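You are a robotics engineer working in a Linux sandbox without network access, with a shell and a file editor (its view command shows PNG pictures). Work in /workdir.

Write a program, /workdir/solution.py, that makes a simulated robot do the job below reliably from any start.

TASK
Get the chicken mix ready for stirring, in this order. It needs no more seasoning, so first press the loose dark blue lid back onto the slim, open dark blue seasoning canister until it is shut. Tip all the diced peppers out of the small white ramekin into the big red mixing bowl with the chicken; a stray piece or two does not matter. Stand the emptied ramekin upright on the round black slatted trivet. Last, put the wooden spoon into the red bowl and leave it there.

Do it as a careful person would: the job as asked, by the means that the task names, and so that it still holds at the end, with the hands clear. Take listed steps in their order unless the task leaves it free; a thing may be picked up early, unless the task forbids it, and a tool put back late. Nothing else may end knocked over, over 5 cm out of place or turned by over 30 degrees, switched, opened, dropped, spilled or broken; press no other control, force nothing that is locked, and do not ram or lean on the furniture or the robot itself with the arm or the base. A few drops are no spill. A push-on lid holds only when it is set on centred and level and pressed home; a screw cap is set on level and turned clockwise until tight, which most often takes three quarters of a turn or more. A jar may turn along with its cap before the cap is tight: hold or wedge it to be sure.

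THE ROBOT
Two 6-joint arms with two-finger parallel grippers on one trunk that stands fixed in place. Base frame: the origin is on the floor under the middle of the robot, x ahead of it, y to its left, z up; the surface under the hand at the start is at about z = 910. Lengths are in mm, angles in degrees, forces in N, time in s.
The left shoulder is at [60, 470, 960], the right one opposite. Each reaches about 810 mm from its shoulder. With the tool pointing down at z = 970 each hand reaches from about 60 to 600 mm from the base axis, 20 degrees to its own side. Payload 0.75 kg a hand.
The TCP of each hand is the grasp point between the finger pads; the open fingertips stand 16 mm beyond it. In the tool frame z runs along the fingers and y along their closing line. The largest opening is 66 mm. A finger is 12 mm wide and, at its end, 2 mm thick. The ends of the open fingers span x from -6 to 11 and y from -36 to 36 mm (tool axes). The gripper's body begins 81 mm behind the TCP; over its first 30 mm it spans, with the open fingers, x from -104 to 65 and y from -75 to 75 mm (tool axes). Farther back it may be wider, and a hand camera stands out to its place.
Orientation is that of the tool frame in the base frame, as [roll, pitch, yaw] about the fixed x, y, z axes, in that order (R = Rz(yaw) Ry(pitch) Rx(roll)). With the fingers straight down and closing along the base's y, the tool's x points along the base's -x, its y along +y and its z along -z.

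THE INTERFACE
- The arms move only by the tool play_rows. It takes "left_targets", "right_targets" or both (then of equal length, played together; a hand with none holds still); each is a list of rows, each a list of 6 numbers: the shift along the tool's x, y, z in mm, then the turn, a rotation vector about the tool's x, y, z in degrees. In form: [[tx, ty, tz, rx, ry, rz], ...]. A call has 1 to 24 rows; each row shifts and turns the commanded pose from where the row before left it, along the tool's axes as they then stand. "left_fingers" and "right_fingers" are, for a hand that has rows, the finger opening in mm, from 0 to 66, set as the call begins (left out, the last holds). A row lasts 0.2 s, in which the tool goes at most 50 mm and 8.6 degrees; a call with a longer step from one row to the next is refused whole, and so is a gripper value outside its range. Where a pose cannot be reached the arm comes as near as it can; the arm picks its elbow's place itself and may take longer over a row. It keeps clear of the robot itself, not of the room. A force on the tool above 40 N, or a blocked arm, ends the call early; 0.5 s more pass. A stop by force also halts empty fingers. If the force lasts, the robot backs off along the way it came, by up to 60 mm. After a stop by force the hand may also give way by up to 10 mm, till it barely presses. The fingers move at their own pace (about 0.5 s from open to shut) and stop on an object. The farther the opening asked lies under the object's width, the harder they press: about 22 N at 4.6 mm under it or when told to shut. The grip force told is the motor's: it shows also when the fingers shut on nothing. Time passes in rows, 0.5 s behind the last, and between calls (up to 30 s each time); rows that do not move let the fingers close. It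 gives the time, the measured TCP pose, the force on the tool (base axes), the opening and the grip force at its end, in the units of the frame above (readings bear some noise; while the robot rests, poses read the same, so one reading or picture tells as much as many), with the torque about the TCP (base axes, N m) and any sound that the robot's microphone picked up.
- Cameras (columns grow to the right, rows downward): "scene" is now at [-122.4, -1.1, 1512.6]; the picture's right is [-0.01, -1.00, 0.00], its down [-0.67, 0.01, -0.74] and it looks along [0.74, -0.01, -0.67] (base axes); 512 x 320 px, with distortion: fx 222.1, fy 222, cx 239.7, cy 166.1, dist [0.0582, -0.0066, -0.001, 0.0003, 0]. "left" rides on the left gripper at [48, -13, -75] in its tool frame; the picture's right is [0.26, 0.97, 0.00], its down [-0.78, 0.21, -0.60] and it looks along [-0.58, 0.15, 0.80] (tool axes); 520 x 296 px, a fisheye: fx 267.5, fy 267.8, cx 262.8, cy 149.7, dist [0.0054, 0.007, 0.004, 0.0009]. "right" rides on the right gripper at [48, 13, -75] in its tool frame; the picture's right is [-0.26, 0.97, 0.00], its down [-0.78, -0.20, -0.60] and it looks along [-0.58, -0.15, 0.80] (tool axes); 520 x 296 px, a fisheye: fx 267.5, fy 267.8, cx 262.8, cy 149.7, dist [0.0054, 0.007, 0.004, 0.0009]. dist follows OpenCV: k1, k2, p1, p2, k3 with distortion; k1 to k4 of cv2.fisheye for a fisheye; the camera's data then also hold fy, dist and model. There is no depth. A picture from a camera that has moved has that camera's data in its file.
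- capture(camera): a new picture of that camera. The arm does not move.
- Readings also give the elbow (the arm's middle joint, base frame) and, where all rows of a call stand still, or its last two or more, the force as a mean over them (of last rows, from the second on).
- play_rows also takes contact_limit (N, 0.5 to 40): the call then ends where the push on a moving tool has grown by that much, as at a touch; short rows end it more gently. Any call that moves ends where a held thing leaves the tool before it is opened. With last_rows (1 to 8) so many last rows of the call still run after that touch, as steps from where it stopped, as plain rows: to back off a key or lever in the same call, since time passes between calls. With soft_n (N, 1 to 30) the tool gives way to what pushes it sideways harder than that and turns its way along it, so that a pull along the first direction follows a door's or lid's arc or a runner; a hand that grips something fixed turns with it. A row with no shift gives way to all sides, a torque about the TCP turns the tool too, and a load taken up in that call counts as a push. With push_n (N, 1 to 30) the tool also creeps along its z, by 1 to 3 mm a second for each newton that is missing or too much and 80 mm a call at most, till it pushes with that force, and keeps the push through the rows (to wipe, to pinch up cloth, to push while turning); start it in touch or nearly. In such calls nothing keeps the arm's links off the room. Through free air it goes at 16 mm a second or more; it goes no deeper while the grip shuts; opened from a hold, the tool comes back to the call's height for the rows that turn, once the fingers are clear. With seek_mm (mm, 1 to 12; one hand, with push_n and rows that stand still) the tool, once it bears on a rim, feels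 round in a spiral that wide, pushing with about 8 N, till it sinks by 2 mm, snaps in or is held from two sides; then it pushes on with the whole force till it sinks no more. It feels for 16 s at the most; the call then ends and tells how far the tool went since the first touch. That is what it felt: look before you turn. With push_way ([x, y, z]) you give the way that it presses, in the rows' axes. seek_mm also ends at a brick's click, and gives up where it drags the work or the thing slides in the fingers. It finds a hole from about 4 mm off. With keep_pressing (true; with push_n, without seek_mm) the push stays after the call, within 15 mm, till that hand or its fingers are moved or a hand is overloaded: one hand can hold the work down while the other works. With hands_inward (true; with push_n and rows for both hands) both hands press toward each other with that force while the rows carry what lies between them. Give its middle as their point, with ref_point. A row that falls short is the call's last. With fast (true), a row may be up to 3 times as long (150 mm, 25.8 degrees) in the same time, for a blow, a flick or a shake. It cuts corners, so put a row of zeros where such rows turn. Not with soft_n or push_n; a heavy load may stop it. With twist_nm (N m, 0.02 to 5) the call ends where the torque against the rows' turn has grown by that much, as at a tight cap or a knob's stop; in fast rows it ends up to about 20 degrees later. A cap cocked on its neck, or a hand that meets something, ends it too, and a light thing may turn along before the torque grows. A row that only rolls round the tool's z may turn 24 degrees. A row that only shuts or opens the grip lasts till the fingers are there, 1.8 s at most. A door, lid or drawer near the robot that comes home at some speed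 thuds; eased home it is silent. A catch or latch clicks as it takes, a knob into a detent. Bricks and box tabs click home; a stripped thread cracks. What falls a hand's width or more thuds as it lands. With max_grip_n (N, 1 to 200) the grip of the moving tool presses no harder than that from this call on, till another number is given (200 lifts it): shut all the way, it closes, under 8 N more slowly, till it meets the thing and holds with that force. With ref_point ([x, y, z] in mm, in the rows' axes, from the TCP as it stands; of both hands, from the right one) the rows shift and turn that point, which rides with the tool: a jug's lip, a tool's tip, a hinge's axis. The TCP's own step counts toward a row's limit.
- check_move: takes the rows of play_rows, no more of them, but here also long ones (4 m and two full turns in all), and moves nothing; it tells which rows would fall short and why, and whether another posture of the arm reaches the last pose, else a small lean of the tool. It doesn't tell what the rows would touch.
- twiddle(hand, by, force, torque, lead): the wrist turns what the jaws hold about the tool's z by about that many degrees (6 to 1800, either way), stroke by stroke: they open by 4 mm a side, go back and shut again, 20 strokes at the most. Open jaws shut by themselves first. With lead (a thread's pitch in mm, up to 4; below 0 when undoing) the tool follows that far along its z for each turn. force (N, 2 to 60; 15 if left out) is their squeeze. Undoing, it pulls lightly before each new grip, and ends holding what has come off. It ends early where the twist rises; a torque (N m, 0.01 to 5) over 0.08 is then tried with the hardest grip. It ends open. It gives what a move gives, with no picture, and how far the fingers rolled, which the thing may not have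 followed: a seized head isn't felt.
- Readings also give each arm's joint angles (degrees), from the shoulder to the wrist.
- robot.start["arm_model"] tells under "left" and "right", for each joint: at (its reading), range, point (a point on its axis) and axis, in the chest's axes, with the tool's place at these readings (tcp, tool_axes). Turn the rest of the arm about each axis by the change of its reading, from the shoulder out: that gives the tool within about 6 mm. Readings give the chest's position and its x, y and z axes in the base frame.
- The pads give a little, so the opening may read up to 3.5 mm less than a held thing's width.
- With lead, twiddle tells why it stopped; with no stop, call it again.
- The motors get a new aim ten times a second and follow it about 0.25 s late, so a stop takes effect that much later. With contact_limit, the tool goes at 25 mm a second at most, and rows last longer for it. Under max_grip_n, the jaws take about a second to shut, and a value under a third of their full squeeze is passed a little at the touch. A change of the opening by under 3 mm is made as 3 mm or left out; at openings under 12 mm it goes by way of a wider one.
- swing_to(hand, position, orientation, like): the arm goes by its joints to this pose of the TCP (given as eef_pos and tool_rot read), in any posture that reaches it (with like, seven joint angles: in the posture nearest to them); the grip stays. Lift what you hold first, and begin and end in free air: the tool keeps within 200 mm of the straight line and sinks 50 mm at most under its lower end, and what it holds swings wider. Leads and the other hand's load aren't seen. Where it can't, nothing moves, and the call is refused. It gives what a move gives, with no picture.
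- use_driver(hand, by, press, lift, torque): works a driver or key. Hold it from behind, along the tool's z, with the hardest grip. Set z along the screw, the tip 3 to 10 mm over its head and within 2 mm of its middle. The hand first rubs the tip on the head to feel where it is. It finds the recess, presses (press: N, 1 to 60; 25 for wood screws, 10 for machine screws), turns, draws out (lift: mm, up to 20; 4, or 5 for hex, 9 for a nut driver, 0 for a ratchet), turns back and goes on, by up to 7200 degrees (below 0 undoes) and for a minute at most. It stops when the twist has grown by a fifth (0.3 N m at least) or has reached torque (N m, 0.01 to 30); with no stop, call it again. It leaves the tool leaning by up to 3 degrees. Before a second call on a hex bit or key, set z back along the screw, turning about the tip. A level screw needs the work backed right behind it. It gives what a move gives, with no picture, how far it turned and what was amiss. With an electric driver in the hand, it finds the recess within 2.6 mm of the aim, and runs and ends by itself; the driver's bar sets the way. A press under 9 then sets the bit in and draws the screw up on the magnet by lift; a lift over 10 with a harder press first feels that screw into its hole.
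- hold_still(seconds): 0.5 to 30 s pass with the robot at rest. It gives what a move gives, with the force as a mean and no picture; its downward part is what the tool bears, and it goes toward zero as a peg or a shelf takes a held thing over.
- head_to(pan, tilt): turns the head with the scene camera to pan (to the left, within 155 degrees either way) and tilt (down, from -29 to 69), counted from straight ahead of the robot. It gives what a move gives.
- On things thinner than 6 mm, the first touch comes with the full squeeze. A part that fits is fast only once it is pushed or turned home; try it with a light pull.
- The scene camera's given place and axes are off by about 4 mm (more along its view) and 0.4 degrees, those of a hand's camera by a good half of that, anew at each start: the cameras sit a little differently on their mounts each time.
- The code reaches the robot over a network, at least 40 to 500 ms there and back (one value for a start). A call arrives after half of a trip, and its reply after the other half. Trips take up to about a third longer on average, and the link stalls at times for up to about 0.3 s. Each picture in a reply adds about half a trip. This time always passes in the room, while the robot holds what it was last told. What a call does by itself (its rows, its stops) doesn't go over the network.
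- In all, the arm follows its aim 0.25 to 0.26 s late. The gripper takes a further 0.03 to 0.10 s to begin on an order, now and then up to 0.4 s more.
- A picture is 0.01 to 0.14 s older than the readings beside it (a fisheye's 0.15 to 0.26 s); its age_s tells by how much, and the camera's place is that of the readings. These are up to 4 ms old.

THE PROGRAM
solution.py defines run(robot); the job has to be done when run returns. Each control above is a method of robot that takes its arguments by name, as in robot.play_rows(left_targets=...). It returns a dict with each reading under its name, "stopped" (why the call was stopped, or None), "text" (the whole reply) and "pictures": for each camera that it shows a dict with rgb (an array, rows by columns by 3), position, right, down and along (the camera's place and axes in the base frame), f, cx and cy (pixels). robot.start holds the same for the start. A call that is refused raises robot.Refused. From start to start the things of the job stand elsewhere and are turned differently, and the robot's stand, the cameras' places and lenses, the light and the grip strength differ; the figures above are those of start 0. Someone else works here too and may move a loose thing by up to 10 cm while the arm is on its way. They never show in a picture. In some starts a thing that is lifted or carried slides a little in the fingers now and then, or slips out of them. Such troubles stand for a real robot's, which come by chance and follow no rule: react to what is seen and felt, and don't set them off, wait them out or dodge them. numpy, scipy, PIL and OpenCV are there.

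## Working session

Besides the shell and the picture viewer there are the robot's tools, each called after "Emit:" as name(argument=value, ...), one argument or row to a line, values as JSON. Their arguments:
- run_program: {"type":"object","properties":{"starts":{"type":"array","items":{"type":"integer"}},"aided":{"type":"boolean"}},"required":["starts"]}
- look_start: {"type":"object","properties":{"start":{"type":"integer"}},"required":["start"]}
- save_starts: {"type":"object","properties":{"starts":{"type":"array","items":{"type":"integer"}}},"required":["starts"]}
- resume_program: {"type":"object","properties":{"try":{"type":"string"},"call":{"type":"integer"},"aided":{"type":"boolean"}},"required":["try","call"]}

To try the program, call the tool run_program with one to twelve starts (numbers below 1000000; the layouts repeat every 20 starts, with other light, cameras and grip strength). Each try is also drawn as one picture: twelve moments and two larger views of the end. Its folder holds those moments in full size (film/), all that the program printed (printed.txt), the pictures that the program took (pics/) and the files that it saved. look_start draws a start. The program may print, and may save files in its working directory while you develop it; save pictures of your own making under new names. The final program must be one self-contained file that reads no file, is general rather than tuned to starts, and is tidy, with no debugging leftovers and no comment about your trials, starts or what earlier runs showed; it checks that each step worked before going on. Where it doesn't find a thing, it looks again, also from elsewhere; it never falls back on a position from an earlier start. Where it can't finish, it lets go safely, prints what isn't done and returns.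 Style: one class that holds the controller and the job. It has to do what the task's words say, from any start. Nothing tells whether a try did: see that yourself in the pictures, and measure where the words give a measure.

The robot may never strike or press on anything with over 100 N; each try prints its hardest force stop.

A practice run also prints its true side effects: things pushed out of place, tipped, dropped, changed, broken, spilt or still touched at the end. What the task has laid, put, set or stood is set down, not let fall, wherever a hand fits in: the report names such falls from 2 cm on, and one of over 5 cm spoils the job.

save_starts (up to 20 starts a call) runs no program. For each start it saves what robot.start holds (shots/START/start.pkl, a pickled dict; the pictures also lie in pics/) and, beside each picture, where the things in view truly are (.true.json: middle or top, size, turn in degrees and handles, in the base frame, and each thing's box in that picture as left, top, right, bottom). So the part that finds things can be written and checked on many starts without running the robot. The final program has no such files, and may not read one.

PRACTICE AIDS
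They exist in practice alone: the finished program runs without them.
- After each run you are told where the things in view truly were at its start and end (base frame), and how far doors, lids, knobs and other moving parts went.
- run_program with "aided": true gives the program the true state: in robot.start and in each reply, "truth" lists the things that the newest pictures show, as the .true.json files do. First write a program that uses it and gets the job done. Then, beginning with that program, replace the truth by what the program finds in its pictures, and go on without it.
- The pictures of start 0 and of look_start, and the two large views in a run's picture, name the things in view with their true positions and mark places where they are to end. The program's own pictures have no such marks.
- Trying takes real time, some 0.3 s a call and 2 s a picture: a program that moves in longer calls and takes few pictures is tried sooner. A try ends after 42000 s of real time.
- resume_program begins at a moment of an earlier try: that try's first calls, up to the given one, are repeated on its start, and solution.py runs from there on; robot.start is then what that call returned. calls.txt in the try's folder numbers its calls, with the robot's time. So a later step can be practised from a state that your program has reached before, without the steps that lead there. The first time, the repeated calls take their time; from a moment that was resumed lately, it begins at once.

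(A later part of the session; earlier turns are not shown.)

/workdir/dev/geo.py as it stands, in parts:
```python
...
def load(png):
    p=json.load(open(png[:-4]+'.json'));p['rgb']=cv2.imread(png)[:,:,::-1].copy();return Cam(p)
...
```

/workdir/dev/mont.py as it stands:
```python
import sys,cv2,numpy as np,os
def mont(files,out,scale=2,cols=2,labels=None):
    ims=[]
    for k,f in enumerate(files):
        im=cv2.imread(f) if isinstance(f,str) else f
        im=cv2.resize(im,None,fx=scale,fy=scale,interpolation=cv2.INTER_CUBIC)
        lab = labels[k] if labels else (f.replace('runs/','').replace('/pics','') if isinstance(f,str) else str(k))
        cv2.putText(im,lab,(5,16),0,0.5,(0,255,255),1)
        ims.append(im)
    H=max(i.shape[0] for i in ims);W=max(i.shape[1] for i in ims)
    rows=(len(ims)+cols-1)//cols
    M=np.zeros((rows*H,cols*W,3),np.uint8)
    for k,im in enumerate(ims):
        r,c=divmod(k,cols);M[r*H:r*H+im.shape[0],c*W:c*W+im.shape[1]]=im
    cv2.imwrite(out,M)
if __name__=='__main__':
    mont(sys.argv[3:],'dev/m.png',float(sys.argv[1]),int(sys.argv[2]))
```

View /workdir/dev/m.png

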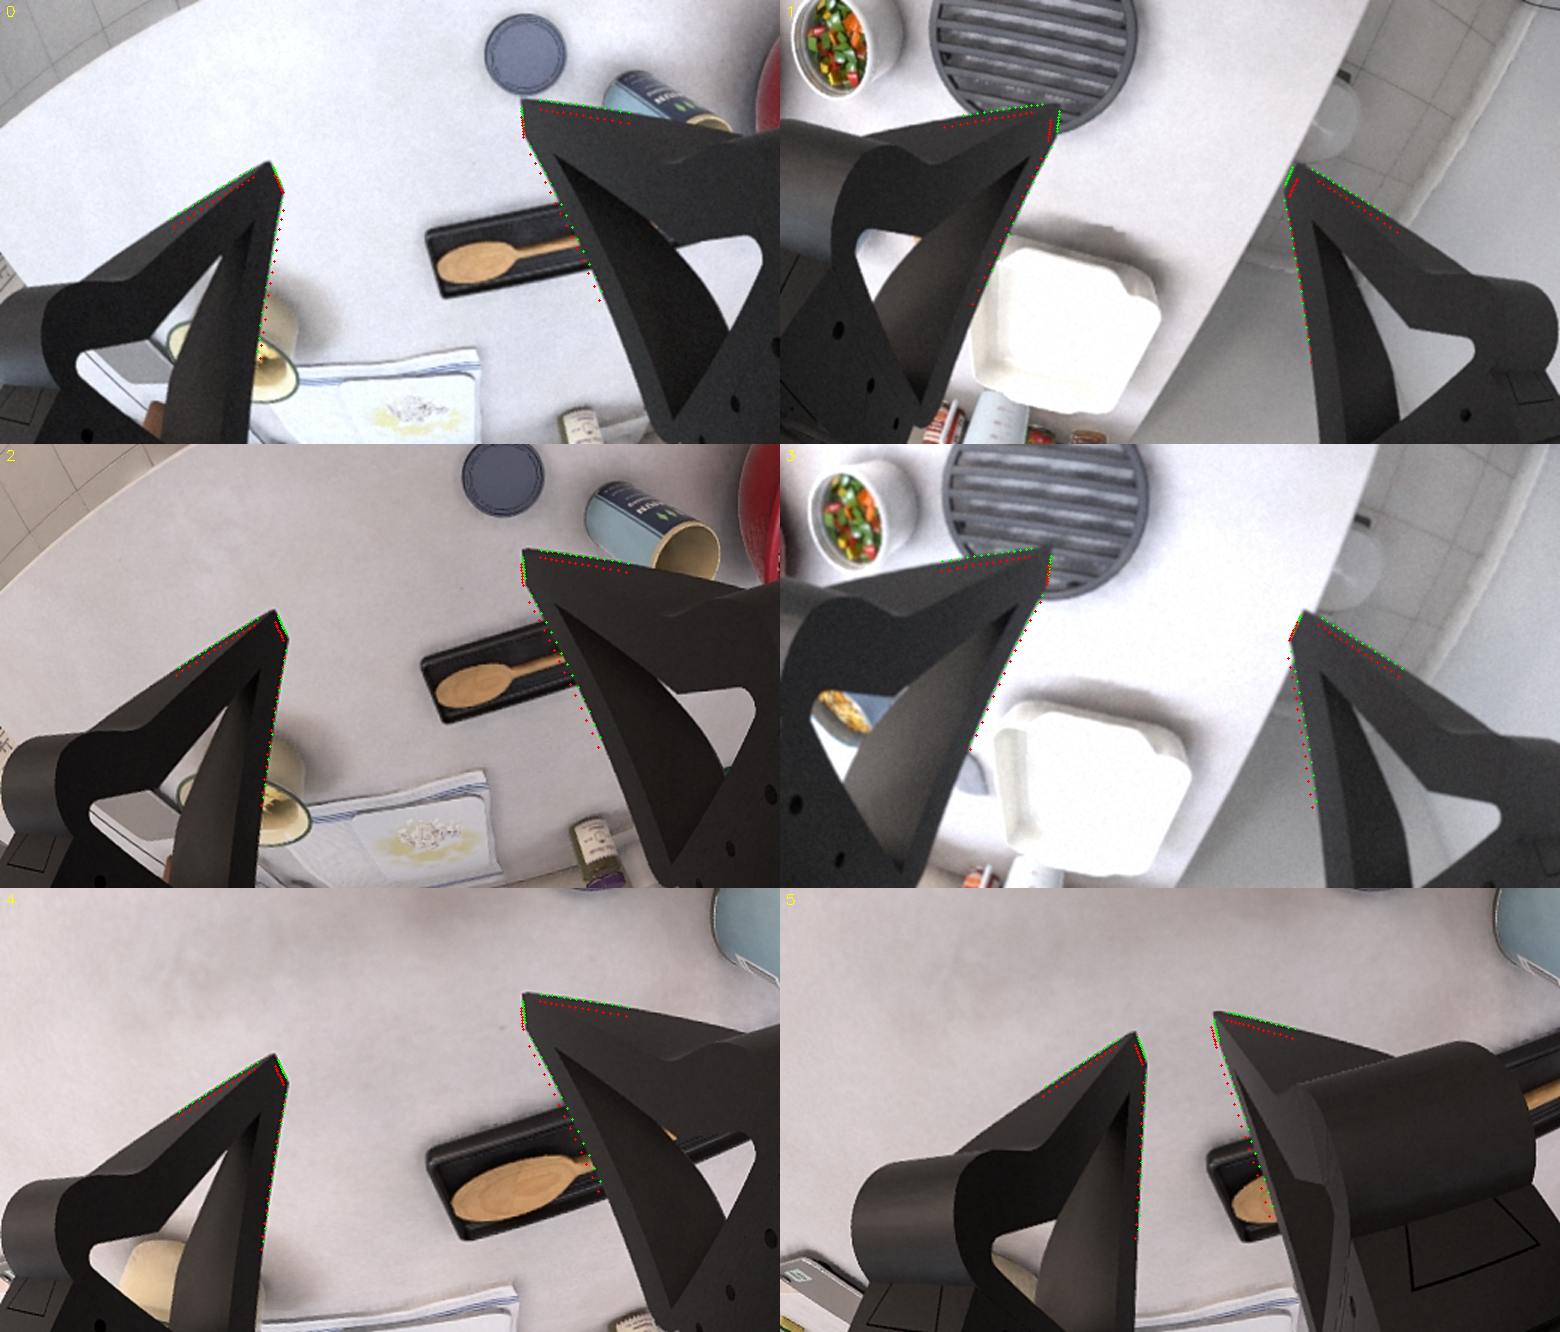

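```bash
cd /workdir/dev; cat > core.py <<'EOF'
from types import SimpleNamespace

import cv2
import numpy as np
from scipy.ndimage import gaussian_filter1d, map_coordinates
from scipy.spatial.transform import Rotation

X, Y, Z = np.eye(3)
WORKTOP = 910.0
TIP = 16.6
DEAD_BAND = np.array([0.3, 0.6, 0.5, 0.3, 0.3, 0.3])

LID_R, LID_H = 35.0, 7.0
CAN_R, CAN_H = 32.5, 110.0


def turn(axis, degrees=1.0):
    return Rotation.from_rotvec(np.asarray(axis, float) * degrees, degrees=True).as_matrix()


def turn_between(a, b):
    """Rotation vector (degrees, base axes) that takes orientation a to b."""
    return Rotation.from_matrix(b @ a.T).as_rotvec(degrees=True)


def unit(v):
    return v / (np.linalg.norm(v, axis=-1, keepdims=True) + 1e-12)


def upright(heading):
    """Tool pointing down, with its camera looking towards the heading."""
    return turn(Z, heading) @ np.diag([-1.0, 1.0, -1.0])


def heading_of(v):
    return np.degrees(np.arctan2(v[1], v[0]))


def flat(heading):
    return turn(Z, heading)[:, 0]


class Job:
    def __init__(self, robot):
        self.robot = robot
        self.now = dict(robot.start)
        self.arm, self.aim, self.mount, self.skew = {}, {}, {}, {}
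        for hand in ("left", "right"):
            self.arm[hand] = self.read_arm(hand)
            self.aim[hand] = self.reading(hand)
            self.skew[hand] = np.eye(3)
            self.calibrate(hand, robot.start["pictures"][hand])

    # ---- kinematics

    def read_arm(self, hand):
        model = self.robot.start["arm_model"][hand]
        chest = np.array(self.now["chest position"])
        used = [j for j, (low, high) in enumerate(model["range"]) if high > low]
        return SimpleNamespace(
            used=used, at=np.array(model["at"])[used], limits=np.array(model["range"])[used],
            points=np.array(model["point"])[used] + chest, axes=unit(np.array(model["axis"])[used]),
            tcp=np.array(model["tcp"]) + chest,
            tool=Rotation.from_matrix(np.array(model["tool_axes"]).T).as_matrix())

    def forward(self, hand, q):
        arm = self.arm[hand]
        steps = Rotation.from_rotvec(arm.axes * (q - arm.at)[:, None], degrees=True).as_matrix()
        rot, shift, axes, points = np.eye(3), np.zeros(3), [], []
        for step, axis, point in zip(steps, arm.axes, arm.points):
            axes.append(rot @ axis)
            points.append(rot @ point + shift)
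            shift = shift + rot @ (point - step @ point)
            rot = rot @ step
        pos, axes, points = rot @ arm.tcp + shift, np.array(axes), np.array(points)
        jacobian = np.vstack([np.radians(np.cross(axes, pos - points)).T, axes.T])
        return pos, rot @ arm.tool, jacobian, points

    def inverse(self, hand, pos, rot, q=None):
        q = self.joints(hand) if q is None else q.copy()
        for _ in range(40):
            p, r, jac, _ = self.forward(hand, q)
            miss = np.r_[pos - p, turn_between(r, rot)]
            step = np.linalg.solve(jac.T @ jac + 1e-4 * np.eye(6), jac.T @ miss)
            q += step * min(1.0, 15.0 / (np.abs(step).max() + 1e-9))
            if np.abs(step).max() < 1e-3:
                break
        return q

    def joints(self, hand):
        return np.array(self.now[hand + "_joint angles"], float)[self.arm[hand].used]

    def reading(self, hand):
        rot = Rotation.from_euler("xyz", self.now[hand + "_tool_rot"], degrees=True).as_matrix()
        return np.array(self.now[hand + "_eef_pos"], float), rot

    def pose(self, hand):
        pos, rot = self.reading(hand)
        return pos, rot @ self.skew[hand]

    # ---- motion

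    def call(self, name, **args):
        reply = getattr(self.robot, name)(**args)
        self.now.update(reply)
        return reply

    def play(self, hand, poses, fingers=None, step=25.0, swing=5.0, rest=0, **options):
        pos, rot = self.aim[hand]
        rows = []
        for to_pos, to_rot in poses:
            spin = rot.T @ turn_between(rot, to_rot)
            n = int(max(1, np.ceil(np.linalg.norm(to_pos - pos) / step), np.ceil(np.linalg.norm(spin) / swing)))
            shift = (to_pos - pos) / n
            for _ in range(n):
                rows.append(np.r_[rot.T @ shift, spin / n].tolist())
                rot = rot @ turn(spin / n)
            pos = np.array(to_pos, float)
        rows += [[0.0] * 6] * rest
        if fingers is not None:
            options[hand + "_fingers"] = float(fingers)
        for first in range(0, len(rows), 24):
            reply = self.call("play_rows", **{hand + "_targets": rows[first:first + 24]}, **options)
            if reply["stopped"]:
                self.aim[hand] = self.reading(hand)
                return reply["stopped"]
        self.aim[hand] = (pos, rot)
        return None

    def move(self, hand, pos, rot, **options):
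        return self.play(hand, [(np.array(pos, float), rot @ self.skew[hand].T)], **options)

    def settle(self, hand, pos, rot, within=0.6, tries=8):
        rot = rot @ self.skew[hand].T
        goal = self.inverse(hand, pos, rot)
        lever = np.linalg.norm(self.forward(hand, goal)[2][:3], axis=0) + 0.8
        last = None
        for k in range(tries):
            p, r = self.reading(hand)
            if np.linalg.norm(p - pos) < within and np.linalg.norm(turn_between(r, rot)) < 0.7:
                break
            q = self.inverse(hand, p, r, goal)
            lead = self.inverse(hand, *self.aim[hand], goal) - q
            miss = goal - q
            way = np.sign(miss)
            push = np.maximum(lead * way, 0.55 * DEAD_BAND)
            if last is not None:
                push += 0.15 * DEAD_BAND * ((np.abs(q - last) < 0.03) & (lead * way > 0))
            push = np.where(np.abs(miss) * lever > 0.45 * within, way * np.minimum(push, 2.5 * DEAD_BAND), 0.5 * lead)
            last = q
            self.play(hand, [self.forward(hand, goal + push)[:2]])
        self.tries = k
        return np.linalg.norm(self.reading(hand)[0] - pos)

    # ---- pictures

    def view_of(self, picture, pos, rot):
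        rgb = picture["rgb"].astype(np.float32)
        bright = rgb.mean(2)
        low, high = np.percentile(bright, [60, 92])
        white = np.median(rgb[(bright >= low) & (bright <= high)], axis=0)
        return SimpleNamespace(
            rgb=rgb / white, pos=pos, rot=rot, focus=np.array([picture["f"], picture["fy"]]),
            centre=np.array([picture["cx"], picture["cy"]]), dist=picture["dist"],
            fisheye=picture["model"] == "fisheye", free=np.ones(bright.shape, np.float32), raw=picture["rgb"])

    @staticmethod
    def axes_of(picture):
        return Rotation.from_matrix(np.array([picture[k] for k in ("right", "down", "along")]).T).as_matrix()

    def look(self, camera):
        picture = self.call("capture", camera=camera)["pictures"][camera]
        if camera == "scene":
            return self.view_of(picture, np.array(picture["position"]), self.axes_of(picture))
        pos, rot = self.pose(camera)
        offset, axes = self.mount[camera]
        view = self.view_of(picture, pos + rot @ offset, rot @ axes)
        self.hide_fingers(view, camera)
        return view

    def hide_fingers(self, view, hand):
        pos, rot = self.pose(hand)
        blade = [(9, -1, 17.5), (-2.5, -1, 17.5), (9, 3.5, 17.5), (-28, 5.5, -54), (20, 23, -36), (22, 3, -36), (-15, 26, -60)]
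        knuckle = [(20, 4, -32), (20, 30, -32), (30, 5, -44), (30, 30, -44), (30, 5, -60), (30, 32, -60), (-28, 5.5, -60), (-20, 40, -70)]
        for side in (-1, 1):
            for corners in (blade, knuckle):
                c = (np.array(corners, float) + [0, self.now[hand + "_width"] / 2, 0]) * [1, side, 1]
                c = np.concatenate([(c[:, None] * t + c[None] * (1 - t)).reshape(-1, 3) for t in (0.25, 0.5)])
                hull = cv2.convexHull(self.project(view, pos + c @ rot.T).round().astype(np.int32))
                cv2.fillConvexPoly(view.free, hull, 0.0)
        view.free = cv2.erode(view.free, np.ones((5, 5), np.uint8))

    @staticmethod
    def project(view, points):
        q = (points - view.pos) @ view.rot
        x, y, z = q[..., 0], q[..., 1], q[..., 2]
        if view.fisheye:
            r = np.hypot(x, y) + 1e-9
            angle = np.arctan2(r, z)
            gain = angle * np.polyval([*view.dist[::-1], 1.0], angle ** 2) / r
            x, y = x * gain, y * gain
        else:
            k1, k2, p1, p2, k3 = view.dist
            x, y = np.clip([x, y] / np.maximum(z, 1e-6), -1.8, 1.8)
            r2 = x * x + y * y
            gain = np.polyval([k3, k2, k1, 1.0], r2)
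            x, y = (x * gain + 2 * p1 * x * y + p2 * (r2 + 2 * x * x),
                    y * gain + 2 * p2 * x * y + p1 * (r2 + 2 * y * y))
        return np.stack([x, y], -1) * view.focus + view.centre

    @staticmethod
    def sample(image, pixels, outside="nearest"):
        return map_coordinates(image, [pixels[..., 1], pixels[..., 0]], order=1, mode=outside)

    def cue(self, view, name):
        r, g, b = np.moveaxis(cv2.GaussianBlur(view.rgb, (0, 0), 0.6), 2, 0)
        light = (r + g + b) / 3
        if name == "dark":
            return -light
        if name == "light":
            return light
        if name == "tan":
            return 2.0 * ((r + g) / 2 - b)

    def fit(self, view, outline, pos, rot, spread, reaches=(10, 5, 3, 2)):
        start_pos, start_rot, x = np.array(pos, float), rot, np.zeros(6)
        spread, cues = np.array(spread, float), {}

        def place(x, points):
            return self.project(view, start_pos + x[:3] + points @ (turn(x[3:]) @ start_rot).T)

        for reach in reaches:
            eye = (turn(x[3:]) @ start_rot).T @ (view.pos - start_pos - x[:3])
            steps = np.arange(-reach - 1, reach + 1.01, 0.25)
            found = []
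            for cue, points, along in outline(eye):
                if cue not in cues:
                    cues[cue] = self.cue(view, cue)
                at = place(x, points)
                out = unit(place(x, points + 0.3 * along) - at) @ [[0, 1], [-1, 0]]
                lines = at[:, None] + out[:, None] * steps[:, None]
                drop = -4 * gaussian_filter1d(self.sample(cues[cue], lines), 2.0, order=1, mode="nearest")
                drop *= self.sample(view.free, lines, "constant") > 0.9
                best = (drop * np.exp(-0.5 * (steps / reach) ** 2)).argmax(1)
                each = np.arange(len(best))
                for _ in range(3):
                    best = np.clip(best, 1, len(steps) - 2)
                    before, peak, after = (drop[each, best + k] for k in (-1, 0, 1))
                    shift = steps[best] + 0.25 * np.clip((after - before) / (2 * (2 * peak - before - after) + 1e-9), -1, 1)
                    best = best + (after > peak) - (before > peak)
                seen = self.sample(view.free, at, "constant") > 0.9
                strong = seen & (peak > 0.015) & (before > 0) & (after > 0)
                found.append((points, at + out * shift[:, None], out, strong * np.minimum(peak / 0.05, 1.0), seen))
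            points, edges, normals, weights, seen = (np.concatenate(part) for part in zip(*found))
            scale = 0.2 * reach
            for _ in range(6):
                at = place(x, points)
                miss = ((edges - at) * normals).sum(1)
                jac = np.stack([((place(x + 0.01 * d, points) - at) * normals).sum(1) / 0.01 for d in np.eye(6)], 1)
                w = weights / (1 + (miss / scale) ** 2) ** 2 / (1.5 * scale) ** 2
                info = jac.T @ (jac * w[:, None]) + np.diag(spread ** -2)
                x += np.linalg.solve(info, jac.T @ (w * miss) - x / spread ** 2)
        hits = (np.abs(miss) < 0.8) & (weights > 0)
        return SimpleNamespace(pos=start_pos + x[:3], rot=turn(x[3:]) @ start_rot, seen=seen.mean(),
                               match=hits.sum() / max(seen.sum(), 1), error=np.sqrt(np.diag(np.linalg.inv(info))),
                               dbg=(at, edges, hits, seen), rms=np.sqrt(np.mean(miss[hits] ** 2)) if hits.any() else 9)

    @staticmethod
    def arc(cue, radius, height, degrees):
        a = np.radians(degrees)
        return (cue, np.stack([radius * np.cos(a), radius * np.sin(a), height + 0 * a], 1),
                np.stack([-np.sin(a), np.cos(a), 0 * a], 1))

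    @staticmethod
    def line(cue, a, b, n, lo=0.1, hi=0.9):
        a, b = np.array(a, float), np.array(b, float)
        return cue, a + np.linspace(lo, hi, n)[:, None] * (b - a), np.tile(unit(b - a), (n, 1))

    def calibrate(self, hand, picture):
        pos, rot = self.reading(hand)
        view = self.view_of(picture, rot.T @ (picture["position"] - pos), rot.T @ self.axes_of(picture))
        half = self.now[hand + "_width"] / 2
        edges = []
        for side in (-1, 1):
            corners = np.array([(14.72, 15.56, -15), (8.18, 2.52, 16.74), (8.18, 0, 16.74), (-1.38, -0.06, 16.59), (-18.08, 4.5, -30)])
            corners = (corners + [0, half, 0]) * [1, side, 1]
            for a, b, n, trim in ((0, 1, 16, 0.1), (2, 3, 8, 0.2), (3, 4, 16, 0.08)):
                edges.append(self.line("dark", *corners[[a, b][::side]], n, trim, 1 - trim))
        found = self.fit(view, lambda eye: edges, np.zeros(3), np.eye(3), [2.5, 2.5, 3, 0.2, 0.2, 0.2], (16, 10, 5, 3, 2))
        self.mount[hand] = (found.rot.T @ (view.pos - found.pos), found.rot.T @ view.rot)
        return view, found

    def lid_outline(self, eye):
        facing, off = heading_of(eye), np.hypot(eye[0], eye[1])
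        near = np.degrees(np.arccos(min(LID_R / off, 1.0)))
        a = np.arange(-180, 180, 3.0)
        return [self.arc("dark", LID_R, 0.2, facing + a[np.abs(a) < near]),
                self.arc("dark", LID_R, LID_H - 0.6, facing + a[np.abs(a) >= near])]

    def can_outline(self, eye):
        facing, off = heading_of(eye), np.hypot(eye[0], eye[1])
        near = np.degrees(np.arccos(min(CAN_R / off, 1.0)))
        a = np.arange(-180, 180, 4.0)
        parts = [self.arc("tan", CAN_R, CAN_H - 0.8, facing + a), self.arc("dark", CAN_R - 1.6, CAN_H, facing + a)]
        if near > 20:
            parts.append(self.arc("dark", CAN_R, 1.0, facing + a[np.abs(a) < near - 5]))
            for side in (-1, 1):
                foot = flat(facing + side * near) * (CAN_R - 0.5)
                parts.append(self.line("dark", *[foot, foot + CAN_H * Z][::side], 20))
        return parts

    def level(self, hand, found):
        """Takes the lean of a thing that stands upright as the hand's own skew; gives the thing's place."""
        pos, rot = self.pose(hand)
        fix = turn(np.cross(found.rot[:, 2], Z), 57.3)
        self.skew[hand] = self.skew[hand] @ rot.T @ fix @ rot
        return pos + fix @ (found.pos - pos)
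EOF
cat > dbg.py <<'EOF'

import pickle
np.set_printoptions(precision=1, suppress=True, linewidth=200)
class Dbg(Job):
    n_pic = 0
    def __init__(s, robot):
        s.views = []
        super().__init__(robot)
        s.truth = {}
        s.note(robot.start)
    def note(s, r):
        for t in r.get('truth') or []:
            if isinstance(t, dict) and 'name' in t: s.truth[t['name']] = t
    def T(s, name): return np.array(s.truth[name]['centre'], float)
    def call(s, name, **a):
        r = super().call(name, **a)
        if hasattr(s, 'truth'): s.note(r)
        if r['stopped']: print('   STOP', name, r['stopped'])
        extra = [l for l in r['text'].split('\n') if not l.startswith(('t:', 'left', 'right', 'chest', 'head', 'taken', 'truth'))]
        if extra: print('   TEXT', extra)
        return r
    def look(s, c):
        v = super().look(c); s.views.append((c, v, {k: x for k, x in s.now.items() if k not in ('pictures', 'text')}, dict(s.skew), dict(s.truth))); return v
    def st(s, h, tag=''):
        p, R = s.pose(h)
        print('%-10s t=%.0f' % (tag, s.now['t']), 'pos', p, 'lead', s.aim[h][0] - p, 'F', np.array(s.now[h + '_ft_force']), 'w', s.now[h + '_width'], 'g', s.now[h + '_finger_force'])
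    def show(s, v, fits, tag):
        im = cv2.resize(v.raw[:, :, ::-1], None, fx=2, fy=2, interpolation=cv2.INTER_CUBIC)
        cs, _ = cv2.findContours(cv2.resize((v.free < .5).astype(np.uint8), None, fx=2, fy=2), cv2.RETR_EXTERNAL, cv2.CHAIN_APPROX_SIMPLE)
        cv2.drawContours(im, cs, -1, (255, 0, 255), 1)
        for f in fits:
            for a, e, hit, seen in zip(*f.dbg):
                if np.abs(a).max() < 2000: cv2.circle(im, tuple(int(round(k * 2 + .5)) for k in a), 1, (0, 255, 0) if hit else (0, 0, 255) if seen else (255, 128, 0), -1)
        Dbg.n_pic += 1
        cv2.imwrite('d%02d_%s.jpg' % (Dbg.n_pic, tag), im)
    def save(s):
        for c, v, *_ in s.views: v.rgb = None
        pickle.dump((s.robot.start, s.mount, s.views), open('views.pkl', 'wb'))
def rv(R): return Rotation.from_matrix(R).as_rotvec(degrees=True)
EOF
cat > e1.py <<'EOF'

def run(robot):
    j = Dbg(robot); h = 'right'
    print('mount', j.mount[h][0])
    lid = j.T('canister lid'); lid[2] = 910; can = j.T('seasoning canister'); can[2] = 910
    lid0 = lid.copy(); can0 = can.copy()
    hd = 0; R = upright(hd); fw = flat(hd)
    for up in (110, 60, 35):
        p = lid - 24 * fw + up * Z
        j.move(h, p, R); j.settle(h, p, R, 1.5)
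        v = j.look(h)
        f = j.fit(v, j.lid_outline, lid, np.eye(3), [10, 10, 10, 3, 3, .01], (20, 12, 6, 3, 2) if up == 110 else (8, 5, 3, 2))
        lid = j.level(h, f); j.show(v, [f], 'lid')
        print('lid', lid - lid0, 'skew', rv(j.skew[h]), 'match %.2f rms %.2f' % (f.match, f.rms), f.error * 10, j.tries)
    p = lid - 24 * fw + (TIP + 6) * Z
    j.move(h, p, R); e = j.settle(h, p, R); j.st(h, 'low %.1f %d' % (e, j.tries))
    v = j.look(h); f = j.fit(v, j.lid_outline, lid, np.eye(3), [10, 10, 10, 1, 1, .01], (8, 5, 3, 2)); lid = j.level(h, f); j.show(v, [f], 'lid')
    print('lid', lid - lid0, 'skew', rv(j.skew[h]), 'match %.2f rms %.2f' % (f.match, f.rms))
    p = lid - 22 * fw + (TIP + 1.0) * Z
    e = j.settle(h, p, R); j.st(h, 'down %.1f %d' % (e, j.tries))
    p = lid - 11 * fw + (TIP + 1.0) * Z
    e = j.settle(h, p, R); j.st(h, 'slid %.1f %d' % (e, j.tries))
    def inhand(tag):
        v = j.look(h); P, Q = j.pose(h)
        f = j.fit(v, j.lid_outline, P + Q @ inhand.c, Q @ inhand.r, [5, 5, 5, 5, 5, .01], (10, 5, 3, 2)); j.show(v, [f], tag)
        inhand.c = Q.T @ (f.pos - P); inhand.r = Q.T @ f.rot
        print(tag, 'in hand', inhand.c, 'up', inhand.r[:, 2] * 57.3, 'match %.2f' % f.match, 'w', j.now[h + '_width'], 'g', j.now[h + '_finger_force'], 'true', j.T('canister lid'), j.truth['canister lid']['tilt'])
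    inhand.c = np.array([-14, 0, TIP + 1]); inhand.r = np.diag([-1., 1, -1])
    inhand('slid')
    j.play(h, [j.aim[h]], fingers=0, rest=5, max_grip_n=8); j.st(h, 'shut'); inhand('shut')
    j.move(h, p + 40 * Z, R, step=8); j.st(h, 'lift'); inhand('lift')
    j.call('hold_still', seconds=15); inhand('wait')
    j.move(h, p + 160 * Z, R); inhand('high')
    p = can - 15 * fw + (CAN_H + TIP + 50) * Z
    j.move(h, p, R); j.settle(h, p, R, 1.5); inhand('over')
    j.call('hold_still', seconds=15); inhand('wait')
    j.save()
EOF
cat core.py dbg.py e1.py > ../solution.py
cat > t6.py <<'EOF'
exec(open('core.py').read()+open('dbg.py').read())
class Rb: pass
for i in range(20):
    r=Rb(); r.start=pickle.load(open(f'../shots/{i}/start.pkl','rb'))
    j=Job(r); o=[]
    for h in ('right','left'):
        v,f=j.calibrate(h,r.start['pictures'][h]); o+=[j.mount[h][0],round(f.match,2),round(f.rms,2),f.error*10]
    print(i,*o)
EOF
python3 t6.py
```

```text
0 [ 45.6  11.2 -75.1] 0.96 0.13 [0.5 0.6 1.5 1.3 1.5 0.9] [ 48.2 -13.1 -80.4] 0.95 0.19 [0.6 0.6 1.7 1.4 1.6 1. ]
1 [ 46.4   9.8 -71.2] 0.94 0.12 [0.5 0.6 1.4 1.3 1.5 0.9] [ 44.7 -11.3 -70.4] 0.98 0.22 [0.6 0.6 1.4 1.3 1.5 1. ]
2 [ 47.8  12.3 -75.6] 0.96 0.11 [0.6 0.6 1.5 1.3 1.5 0.9] [ 47.6 -11.1 -72.7] 0.95 0.19 [0.6 0.6 1.4 1.3 1.6 1. ]
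3 [ 48.9   9.9 -75.8] 0.96 0.16 [0.6 0.6 1.5 1.3 1.5 1. ] [ 46.9 -11.3 -73.3] 0.99 0.17 [0.6 0.6 1.4 1.3 1.5 1. ]
4 [ 47.5  10.9 -76.2] 0.94 0.14 [0.6 0.6 1.5 1.3 1.5 0.9] [ 46.  -12.  -74.1] 0.99 0.2 [0.6 0.6 1.5 1.3 1.5 1. ]
5 [ 49.9  14.2 -76.6] 0.95 0.1 [0.6 0.6 1.5 1.3 1.5 1. ] [ 49.3 -11.4 -73.6] 0.98 0.13 [0.6 0.6 1.5 1.3 1.5 1. ]
6 [ 49.2  12.4 -76.4] 0.92 0.12 [0.6 0.6 1.5 1.3 1.6 1. ] [ 49.7 -11.9 -77. ] 0.96 0.18 [0.6 0.6 1.5 1.3 1.6 1. ]
7 [ 48.   13.2 -75.1] 0.94 0.12 [0.6 0.6 1.5 1.3 1.5 0.9] [ 51.1 -13.1 -77.8] 0.95 0.15 [0.6 0.6 1.6 1.3 1.6 1. ]
8 [ 46.7  10.5 -71.6] 0.94 0.13 [0.5 0.6 1.4 1.3 1.5 0.9] [ 49.6 -13.5 -76.4] 0.98 0.19 [0.6 0.6 1.7 1.4 1.6 1. ]
9 [ 48.9  12.8 -74.3] 0.94 0.12 [0.6 0.6 1.5 1.3 1.5 1. ] [ 48.6 -14.1 -77.4] 0.99 0.15 [0.6 0.6 1.6 1.3 1.6 1. ]
10 [ 50.6  14.1 -76.1] 0.92 0.11 [0.6 0.6 1.5 1.3 1.6 1. ] [ 49.1 -12.3 -76.1] 0.99 0.18 [0.6 0.6 1.6 1.3 1.6 1. ]
11 [ 47.3  12.4 -72.9] 0.92 0.13 [0.6 0.6 1.5 1.3 1.5 0.9] [ 45.3 -13.8 -70.6] 0.99 0.2 [0.6 0.6 1.4 1.3 1.5 0.9]
12 [ 47.2  15.  -77.1] 0.95 0.14 [0.6 0.6 1.5 1.3 1.5 0.9] [ 45.9 -13.8 -70.2] 0.96 0.19 [0.6 0.6 1.5 1.3 1.6 1. ]
13 [ 48.6  14.4 -78.3] 0.92 0.09 [0.6 0.6 1.5 1.3 1.5 1. ] [ 46.  -12.9 -74.9] 0.95 0.13 [0.6 0.6 1.5 1.3 1.5 0.9]
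14 [ 45.7  14.3 -71.2] 0.94 0.17 [0.6 0.6 1.5 1.3 1.5 0.9] [ 47.6 -12.5 -76.5] 0.99 0.21 [0.6 0.6 1.6 1.3 1.6 1. ]
15 [ 50.2  12.9 -74.1] 0.98 0.15 [0.6 0.6 1.6 1.4 1.5 1. ] [ 46.4 -11.6 -71.9] 0.96 0.14 [0.5 0.6 1.4 1.3 1.5 0.9]
16 [ 48.   15.1 -72.4] 0.95 0.13 [0.6 0.6 1.4 1.4 1.5 1. ] [ 51.2 -11.2 -75.1] 0.99 0.18 [0.6 0.6 1.5 1.3 1.6 1.1]
17 [ 47.8  10.6 -74.9] 0.91 0.17 [0.6 0.6 1.5 1.3 1.5 1. ] [ 46.8 -13.2 -76.9] 0.99 0.21 [0.6 0.6 1.6 1.3 1.6 1. ]
18 [ 48.6  14.6 -73.4] 0.95 0.15 [0.6 0.7 1.5 1.4 1.6 1. ] [ 46.6 -12.9 -72. ] 0.99 0.21 [0.6 0.6 1.5 1.3 1.6 1. ]
19 [ 45.6  13.3 -71.8] 0.96 0.14 [0.5 0.6 1.4 1.3 1.5 0.9] [ 45.1 -12.4 -69.7] 0.94 0.16 [0.5 0.6 1.5 1.3 1.6 1. ]
```

Emit:
run_program(
  starts=[0,6],
  aided=true,
)

```text
start 0: the program ran to its end; ended at 79 s after 47 calls; force stops 0; side effects: none; picture: runs/004_start0/film.png
truly, at the start (base frame, mm): seasoning canister middle [400.0, -280.0, 965.0], turned -90.0 degrees; ramekin middle [360.0, 190.0, 939.0], turned -90.0 degrees; mixing bowl middle [400.0, -50.0, 966.0], turned -90.0 degrees; trivet middle [340.0, 360.0, 919.0], turned -90.0 degrees; wooden spoon middle [537.0, -345.0, 922.0], turned -89.0 degrees; canister lid middle [340.0, -380.0, 914.0], turned -90.0 degrees; spoon rest middle [537.0, -335.0, 917.0], turned -89.0 degrees; top worktop unit drawer middle [458.0, 370.0, 780.0], slid to 0.0 (shut 0.0, open 475.0)
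truly, at the end (base frame, mm): seasoning canister middle [400.0, -280.0, 965.0], turned -90.0 degrees; ramekin middle [360.0, 190.0, 939.0], turned -90.0 degrees; mixing bowl middle [400.0, -50.0, 966.0], turned -90.0 degrees; trivet middle [340.0, 360.0, 919.0], turned -90.0 degrees; wooden spoon middle [537.0, -345.0, 922.0], turned -89.0 degrees; canister lid middle [363.0, -378.0, 914.0], turned -101.0 degrees; spoon rest middle [537.0, -335.0, 917.0], turned -89.0 degrees; top worktop unit drawer middle [458.0, 370.0, 780.0], slid to 0.0 (shut 0.0, open 475.0)
truly, parts that move: top worktop unit drawer slides from 0 (shut) to 475 (open) mm: 0 at the start, 0 to 0 on the way, 0 at the end; right pan cupboard door turns from 0 (shut) to 108 (open) degrees: 0 at the start, 0 to 0 on the way, 0 at the end
mount [ 45.6  11.2 -75.1]
lid [ 2.9  1.6 -2.7] skew [ 2.  -1.4  0. ] match 1.00 rms 0.16 [1.5 0.7 4.2 6.7 6.8 0.1] 2
lid [ 0.7  0.9 -2.3] skew [ 2.1 -0.1  0. ] match 1.00 rms 0.20 [1.1 0.6 2.4 4.3 4.2 0.1] 1
lid [ 0.4  1.2 -2.9] skew [1.7 0.6 0. ] match 1.00 rms 0.24 [1.  0.6 1.7 3.1 3.  0.1] 1
low 0.5 5  t=17 pos [ 316.  -378.9  930.1] lead [-1.5 -0.3 -2. ] F [-4.5  0.  -0.8] w 65.9 g 0.0
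lid [ 0.4  1.3 -2.9] skew [1.5 0.9 0. ] match 0.94 rms 0.26
down 1.8 7 t=25 pos [ 318.9 -379.2  926.3] lead [ -8.    4.  -12.3] F [ 3.9 -6.3 20.3] w 64.8 g 0.1
slid 1.5 7 t=34 pos [ 329.7 -378.7  926.1] lead [-2.8 -0.1 -9.8] F [-7.3 -3.7 14.6] w 65.9 g 0.0
slid in hand [-13.5  -0.4  19. ] up [ -0.3   0.2 -57.3] match 0.98 w 65.9 g 0.0 true [ 343. -380.  914.] 0
shut       t=37 pos [ 329.9 -378.3  926.1] lead [-3.  -0.5 -9.8] F [-2.5 -2.7 16.8] w 65.3 g 6.6
shut in hand [-13.5  -0.5  19.1] up [ -0.2  -0.  -57.3] match 0.98 w 65.3 g 6.6 true [ 343. -380.  914.] 0
lift       t=39 pos [ 326.6 -379.8  956.1] lead [2.8 1.1 8.6] F [  0.    0.5 -10.9] w 65.3 g 6.5
lift in hand [-13.4  -0.6  18.6] up [  0.4  -0.6 -57.3] match 0.98 w 65.3 g 6.5 true [ 340. -382.  944.] 1
wait in hand [-13.3  -0.5  18.5] up [  0.4  -0.4 -57.3] match 0.97 w 65.3 g 6.8 true [ 342. -381.  948.] 1
   STOP play_rows stopped in row 5 (right hand): the held thing left the tool; the commanded pose is now the measured one
   TEXT ['heard: thud', 'stopped in row 5 (right hand): the held thing left the tool; the commanded pose is now the measured one']
high in hand [-14.3   0.7  17.3] up [ -0.   -1.7 -57.3] match 0.18 w 49.8 g 0.1 true [ 363. -378.  914.] 0
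over in hand [-15.4   0.8  17.2] up [  0.   -1.7 -57.3] match 0.12 w 0.0 g 0.0 true [ 363. -378.  914.] 0
wait in hand [-13.7   1.4  17. ] up [ -0.3  -1.7 -57.3] match 0.17 w 0.0 g 0.2 true [ 363. -378.  914.] 0

start 6: the program ran to its end; ended at 70 s after 50 calls; force stops 2, the hardest at 41 N; side effects: seasoning can/cap is still touched; picture: runs/004_start6/film.png
truly, at the start (base frame, mm): seasoning canister middle [400.0, -280.0, 965.0], turned -90.0 degrees; ramekin middle [360.0, 190.0, 939.0], turned -90.0 degrees; mixing bowl middle [400.0, -50.0, 966.0], turned -90.0 degrees; trivet middle [340.0, 360.0, 919.0], turned -90.0 degrees; wooden spoon middle [537.0, -345.0, 922.0], turned -89.0 degrees; canister lid middle [340.0, -380.0, 914.0], turned -90.0 degrees; spoon rest middle [537.0, -335.0, 917.0], turned -89.0 degrees; top worktop unit drawer middle [458.0, 370.0, 780.0], slid to 0.0 (shut 0.0, open 475.0)
truly, at the end (base frame, mm): seasoning canister middle [400.0, -280.0, 965.0], turned -90.0 degrees; ramekin middle [360.0, 190.0, 939.0], turned -90.0 degrees; mixing bowl middle [400.0, -50.0, 966.0], turned -90.0 degrees; trivet middle [340.0, 360.0, 919.0], turned -90.0 degrees; wooden spoon middle [537.0, -345.0, 922.0], turned -89.0 degrees; canister lid middle [395.0, -274.0, 1079.0], turned -89.0 degrees; spoon rest middle [537.0, -335.0, 917.0], turned -89.0 degrees; top worktop unit drawer middle [458.0, 370.0, 780.0], slid to 0.0 (shut 0.0, open 475.0)
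truly, parts that move: top worktop unit drawer slides from 0 (shut) to 475 (open) mm: 0 at the start, 0 to 0 on the way, 0 at the end; right pan cupboard door turns from 0 (shut) to 108 (open) degrees: 0 at the start, 0 to 0 on the way, 0 at the end
ops so far: 1, the hardest at 41 N']
   TEXT ['stops so far: 1, the hardest at 41 N']
down 2.5 7 t=19 pos [ 320.5 -384.   926.2] lead [-1.5 -1.2 -8.6] F [-4.   0.9 19. ] w 66.0 g 0.0
   STOP play_rows stopped in row 1 (right hand): the force on the tool passed its limit at 40 N (the readings are from after the stop); the commanded pose is now the measured one
   TEXT ['stops so far: 2, the hardest at 41 N', 'stopped in row 1 (right hand): the force on the tool passed its limit at 40 N (the readings are from after the stop); the commanded pose is now the measured one']
   TEXT ['stops so far: 2, the hardest at 41 N']
   TEXT ['stops so far: 2, the hardest at 41 N']
   TEXT ['stops so far: 2, the hardest at 41 N']
   TEXT ['stops so far: 2, the hardest at 41 N']
   TEXT ['stops so far: 2, the hardest at 41 N']
   TEXT ['stops so far: 2, the hardest at 41 N']
   TEXT ['stops so far: 2, the hardest at 41 N']
slid 3.7 7 t=26 pos [ 333.9 -383.6  926.4] lead [-12.7  -0.8 -14.4] F [11.7 -1.4 19.7] w 66.0 g 0.1
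slid in hand [-13.3  -0.3  19.9] up [ -0.9   0.3 -57.3] match 0.95 w 66.0 g 0.1 true [ 345. -380.  914.] 0
   TEXT ['stops so far: 2, the hardest at 41 N']
shut       t=28 pos [ 333.5 -383.7  926.4] lead [-12.3  -0.7 -14.4] F [11.  -0.9 20.9] w 65.5 g 8.4
shut in hand [-13.3  -0.3  19.8] up [ -0.8   0.3 -57.3] match 0.96 w 65.5 g 8.4 true [ 345. -380.  914.] 0
   TEXT ['stops so far: 2, the hardest at 41 N']
lift       t=30 pos [ 329.  -383.9  955.9] lead [2.4 0.1 7.8] F [ 0.6 -0.7 -9.3] w 65.3 g 7.5
lift in hand [-13.6  -0.5  19. ] up [  1.5  -0.3 -57.3] match 0.98 w 65.3 g 7.5 true [ 340. -380.  944.] 1
   TEXT ['stops so far: 2, the hardest at 41 N']
wait in hand [-13.6  -0.5  19. ] up [  1.6  -0.1 -57.3] match 0.99 w 65.3 g 8.0 true [ 341. -380.  947.] 1
   TEXT ['stops so far: 2, the hardest at 41 N']
high in hand [-13.4  -0.4  18.9] up [  1.7  -0.  -57.3] match 0.66 w 65.3 g 7.7 true [ 342. -379. 1065.] 1
   TEXT ['stops so far: 2, the hardest at 41 N']
   TEXT ['stops so far: 2, the hardest at 41 N']
   TEXT ['stops so far: 2, the hardest at 41 N']
   TEXT ['stops so far: 2, the hardest at 41 N']
   TEXT ['stops so far: 2, the hardest at 41 N']
   TEXT ['stops so far: 2, the hardest at 41 N']
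over in hand [-13.5  -0.4  19.2] up [  2.3   0.1 -57.3] match 0.52 w 65.3 g 7.9 true [ 396. -275. 1075.] 2
   TEXT ['stops so far: 2, the hardest at 41 N']
wait in hand [-13.3  -0.3  18.8] up [  1.6   0.1 -57.3] match 0.53 w 65.3 g 7.7 true [ 395. -274. 1079.] 2
```

```bash
cd /workdir; head -8 runs/004_start6/printed.txt | cut -c1-200; python3 dev/mont.py 0.8 2 runs/004_start6/d03_lid.jpg runs/004_start6/d06_shut.jpg runs/004_start6/d07_lift.jpg runs/004_start6/d10_over.jpg
```

```text
mount [ 49.2  12.4 -76.4]
lid [ 5.  -5.  -4.9] skew [-1.9 -2.8 -0. ] match 1.00 rms 0.16 [1.6 0.8 4.4 6.5 6.2 0.1] 2
lid [ 2.9 -4.7 -3.6] skew [-1.8 -2.1 -0. ] match 1.00 rms 0.24 [1.3 0.7 2.6 4.2 4.2 0.1] 4
lid [ 2.6 -4.1 -3.6] skew [-1.8 -1.4 -0. ] match 0.99 rms 0.20 [1.1 0.7 1.9 2.9 2.9 0.1] 1
low 0.3 1  t=12 pos [ 318.9 -384.   928.9] lead [-2.4 -0.  -4.6] F [ 1.2 -1.   6.3] w 66.0 g 0.1
lid [ 2.4 -3.8 -3.9] skew [-2. -1. -0.] match 0.94 rms 0.23
   STOP play_rows stopped in row 1 (right hand): the force on the tool passed its limit at 41 N (the readings are from after the stop); the commanded pose is now the measured one
   TEXT ['stops so far: 1, the hardest at 41 N', 'stopped in row 1 (right hand): the force on the tool passed its limit at 41 N (the readings are from after the stop); the commanded pose is now the me
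```

View /workdir/dev/m.png

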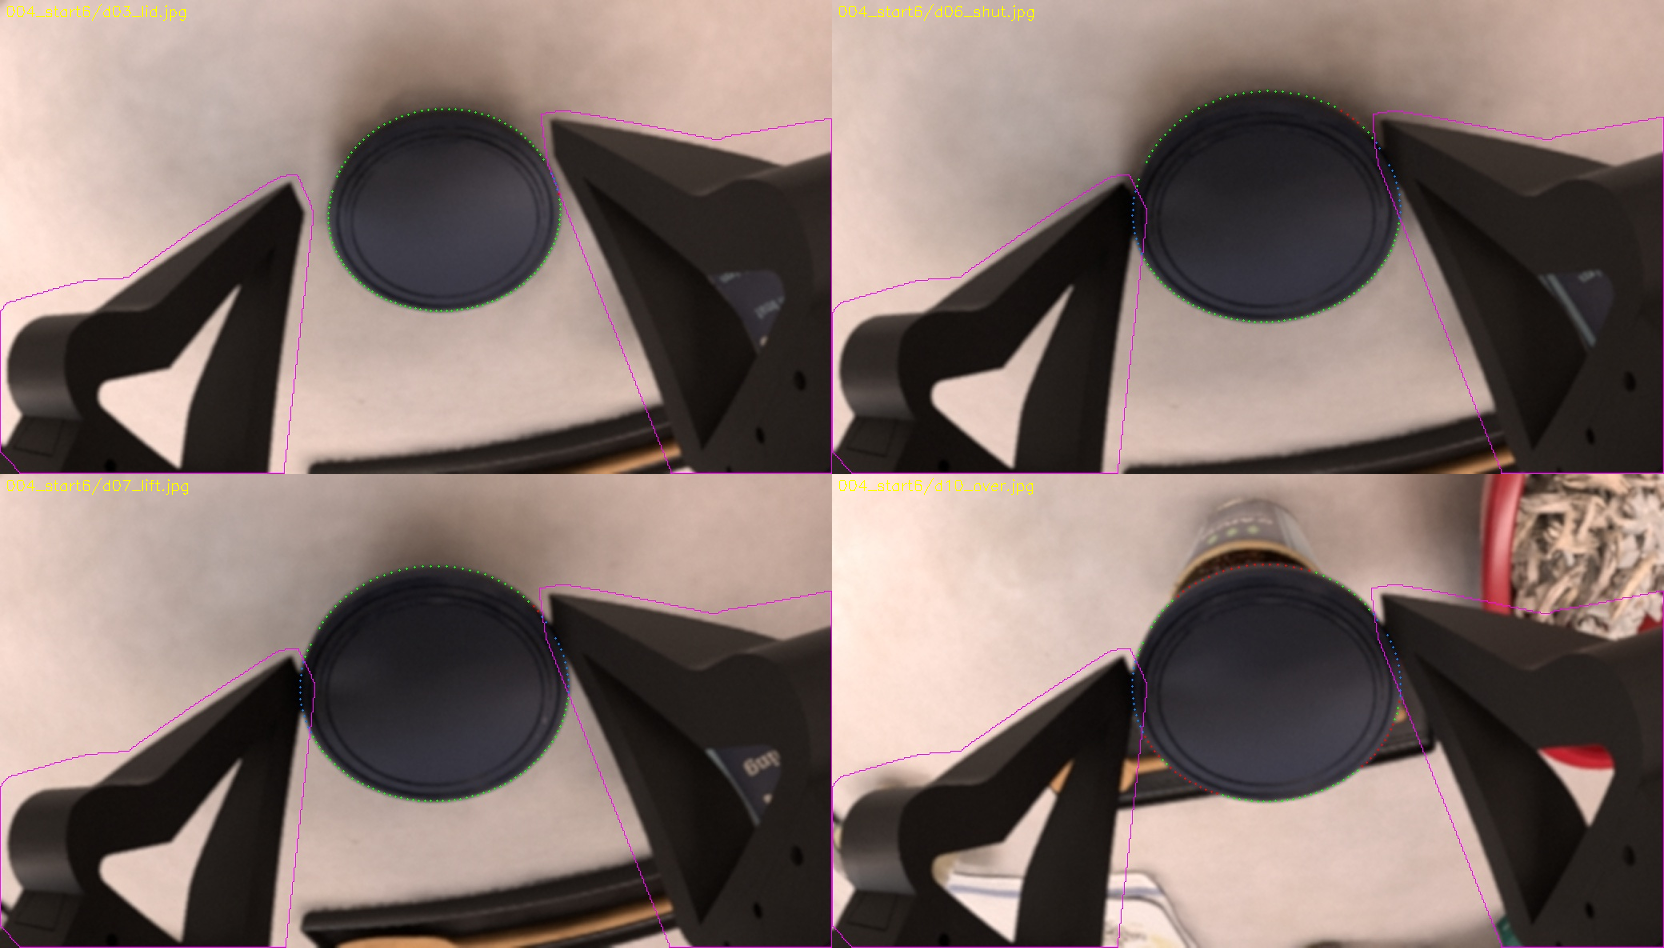

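```bash
cd /workdir/dev; sed -i "s/'taken', 'truth'))\]/'taken', 'truth', 'stop'))]/" dbg.py; cat > e2.py <<'EOF'

def run(robot):
    j = Dbg(robot); h = 'right'
    lid = j.T('canister lid'); lid[2] = 910; can = j.T('seasoning canister'); can[2] = 910
    ram = j.T('ramekin'); ram[2] = 910; triv = j.T('trivet'); triv[2] = 910; bowl = j.T('mixing bowl'); bowl[2] = 910
    R = upright(0)
    def shots(h, c, offs, R):
        for o in offs:
            p = c + np.array(o, float)
            j.move(h, p, R); j.settle(h, p, R, 2.5, 3); j.look(h); j.views[-1][2]['tag'] = shots.tag
    shots.tag = 'lid'; shots(h, lid, [(-24, 0, 130), (-70, 0, 90), (-24, 0, 70), (0, 0, 55), (-50, -5, 35), (-24, 0, 30)], R)
    j.move(h, lid + [-24, 0, 200], R)
    shots.tag = 'can'; shots(h, can, [(-30, 0, 230), (-70, 0, 190), (-10, 0, 170), (-30, 0, 145), (-65, 0, 140)], R)
    j.move(h, can + [-30, 0, 250], R)
    sp = j.T('wooden spoon'); sp[2] = 910
    j.move(h, sp + [-60, 0, 250], turn(Y, -15) @ R); j.look(h); j.views[-1][2]['tag'] = 'spoon'
    j.move(h, sp + [-40, -30, 170], turn(Y, -15) @ R); j.look(h); j.views[-1][2]['tag'] = 'spoon'
    j.move(h, [300, -470, 1160], R)
    h = 'left'
    shots.tag = 'ram'; shots(h, ram, [(-30, 0, 200), (-80, 0, 150), (-10, 0, 130), (-40, 0, 100), (-90, 0, 90), (-130, 0, 70)], R)
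    j.move(h, ram + [-60, 0, 200], R)
    shots.tag = 'triv'; shots(h, triv, [(-10, 0, 220), (-30, 0, 150)], R)
    j.move(h, triv + [-30, 0, 260], R)
    shots.tag = 'bowl'; shots(h, bowl, [(-30, 130, 300)], upright(-70))
    j.look('scene')
    j.save()
EOF
cat core.py dbg.py e2.py > ../solution.py
```

```text
(no output)
```

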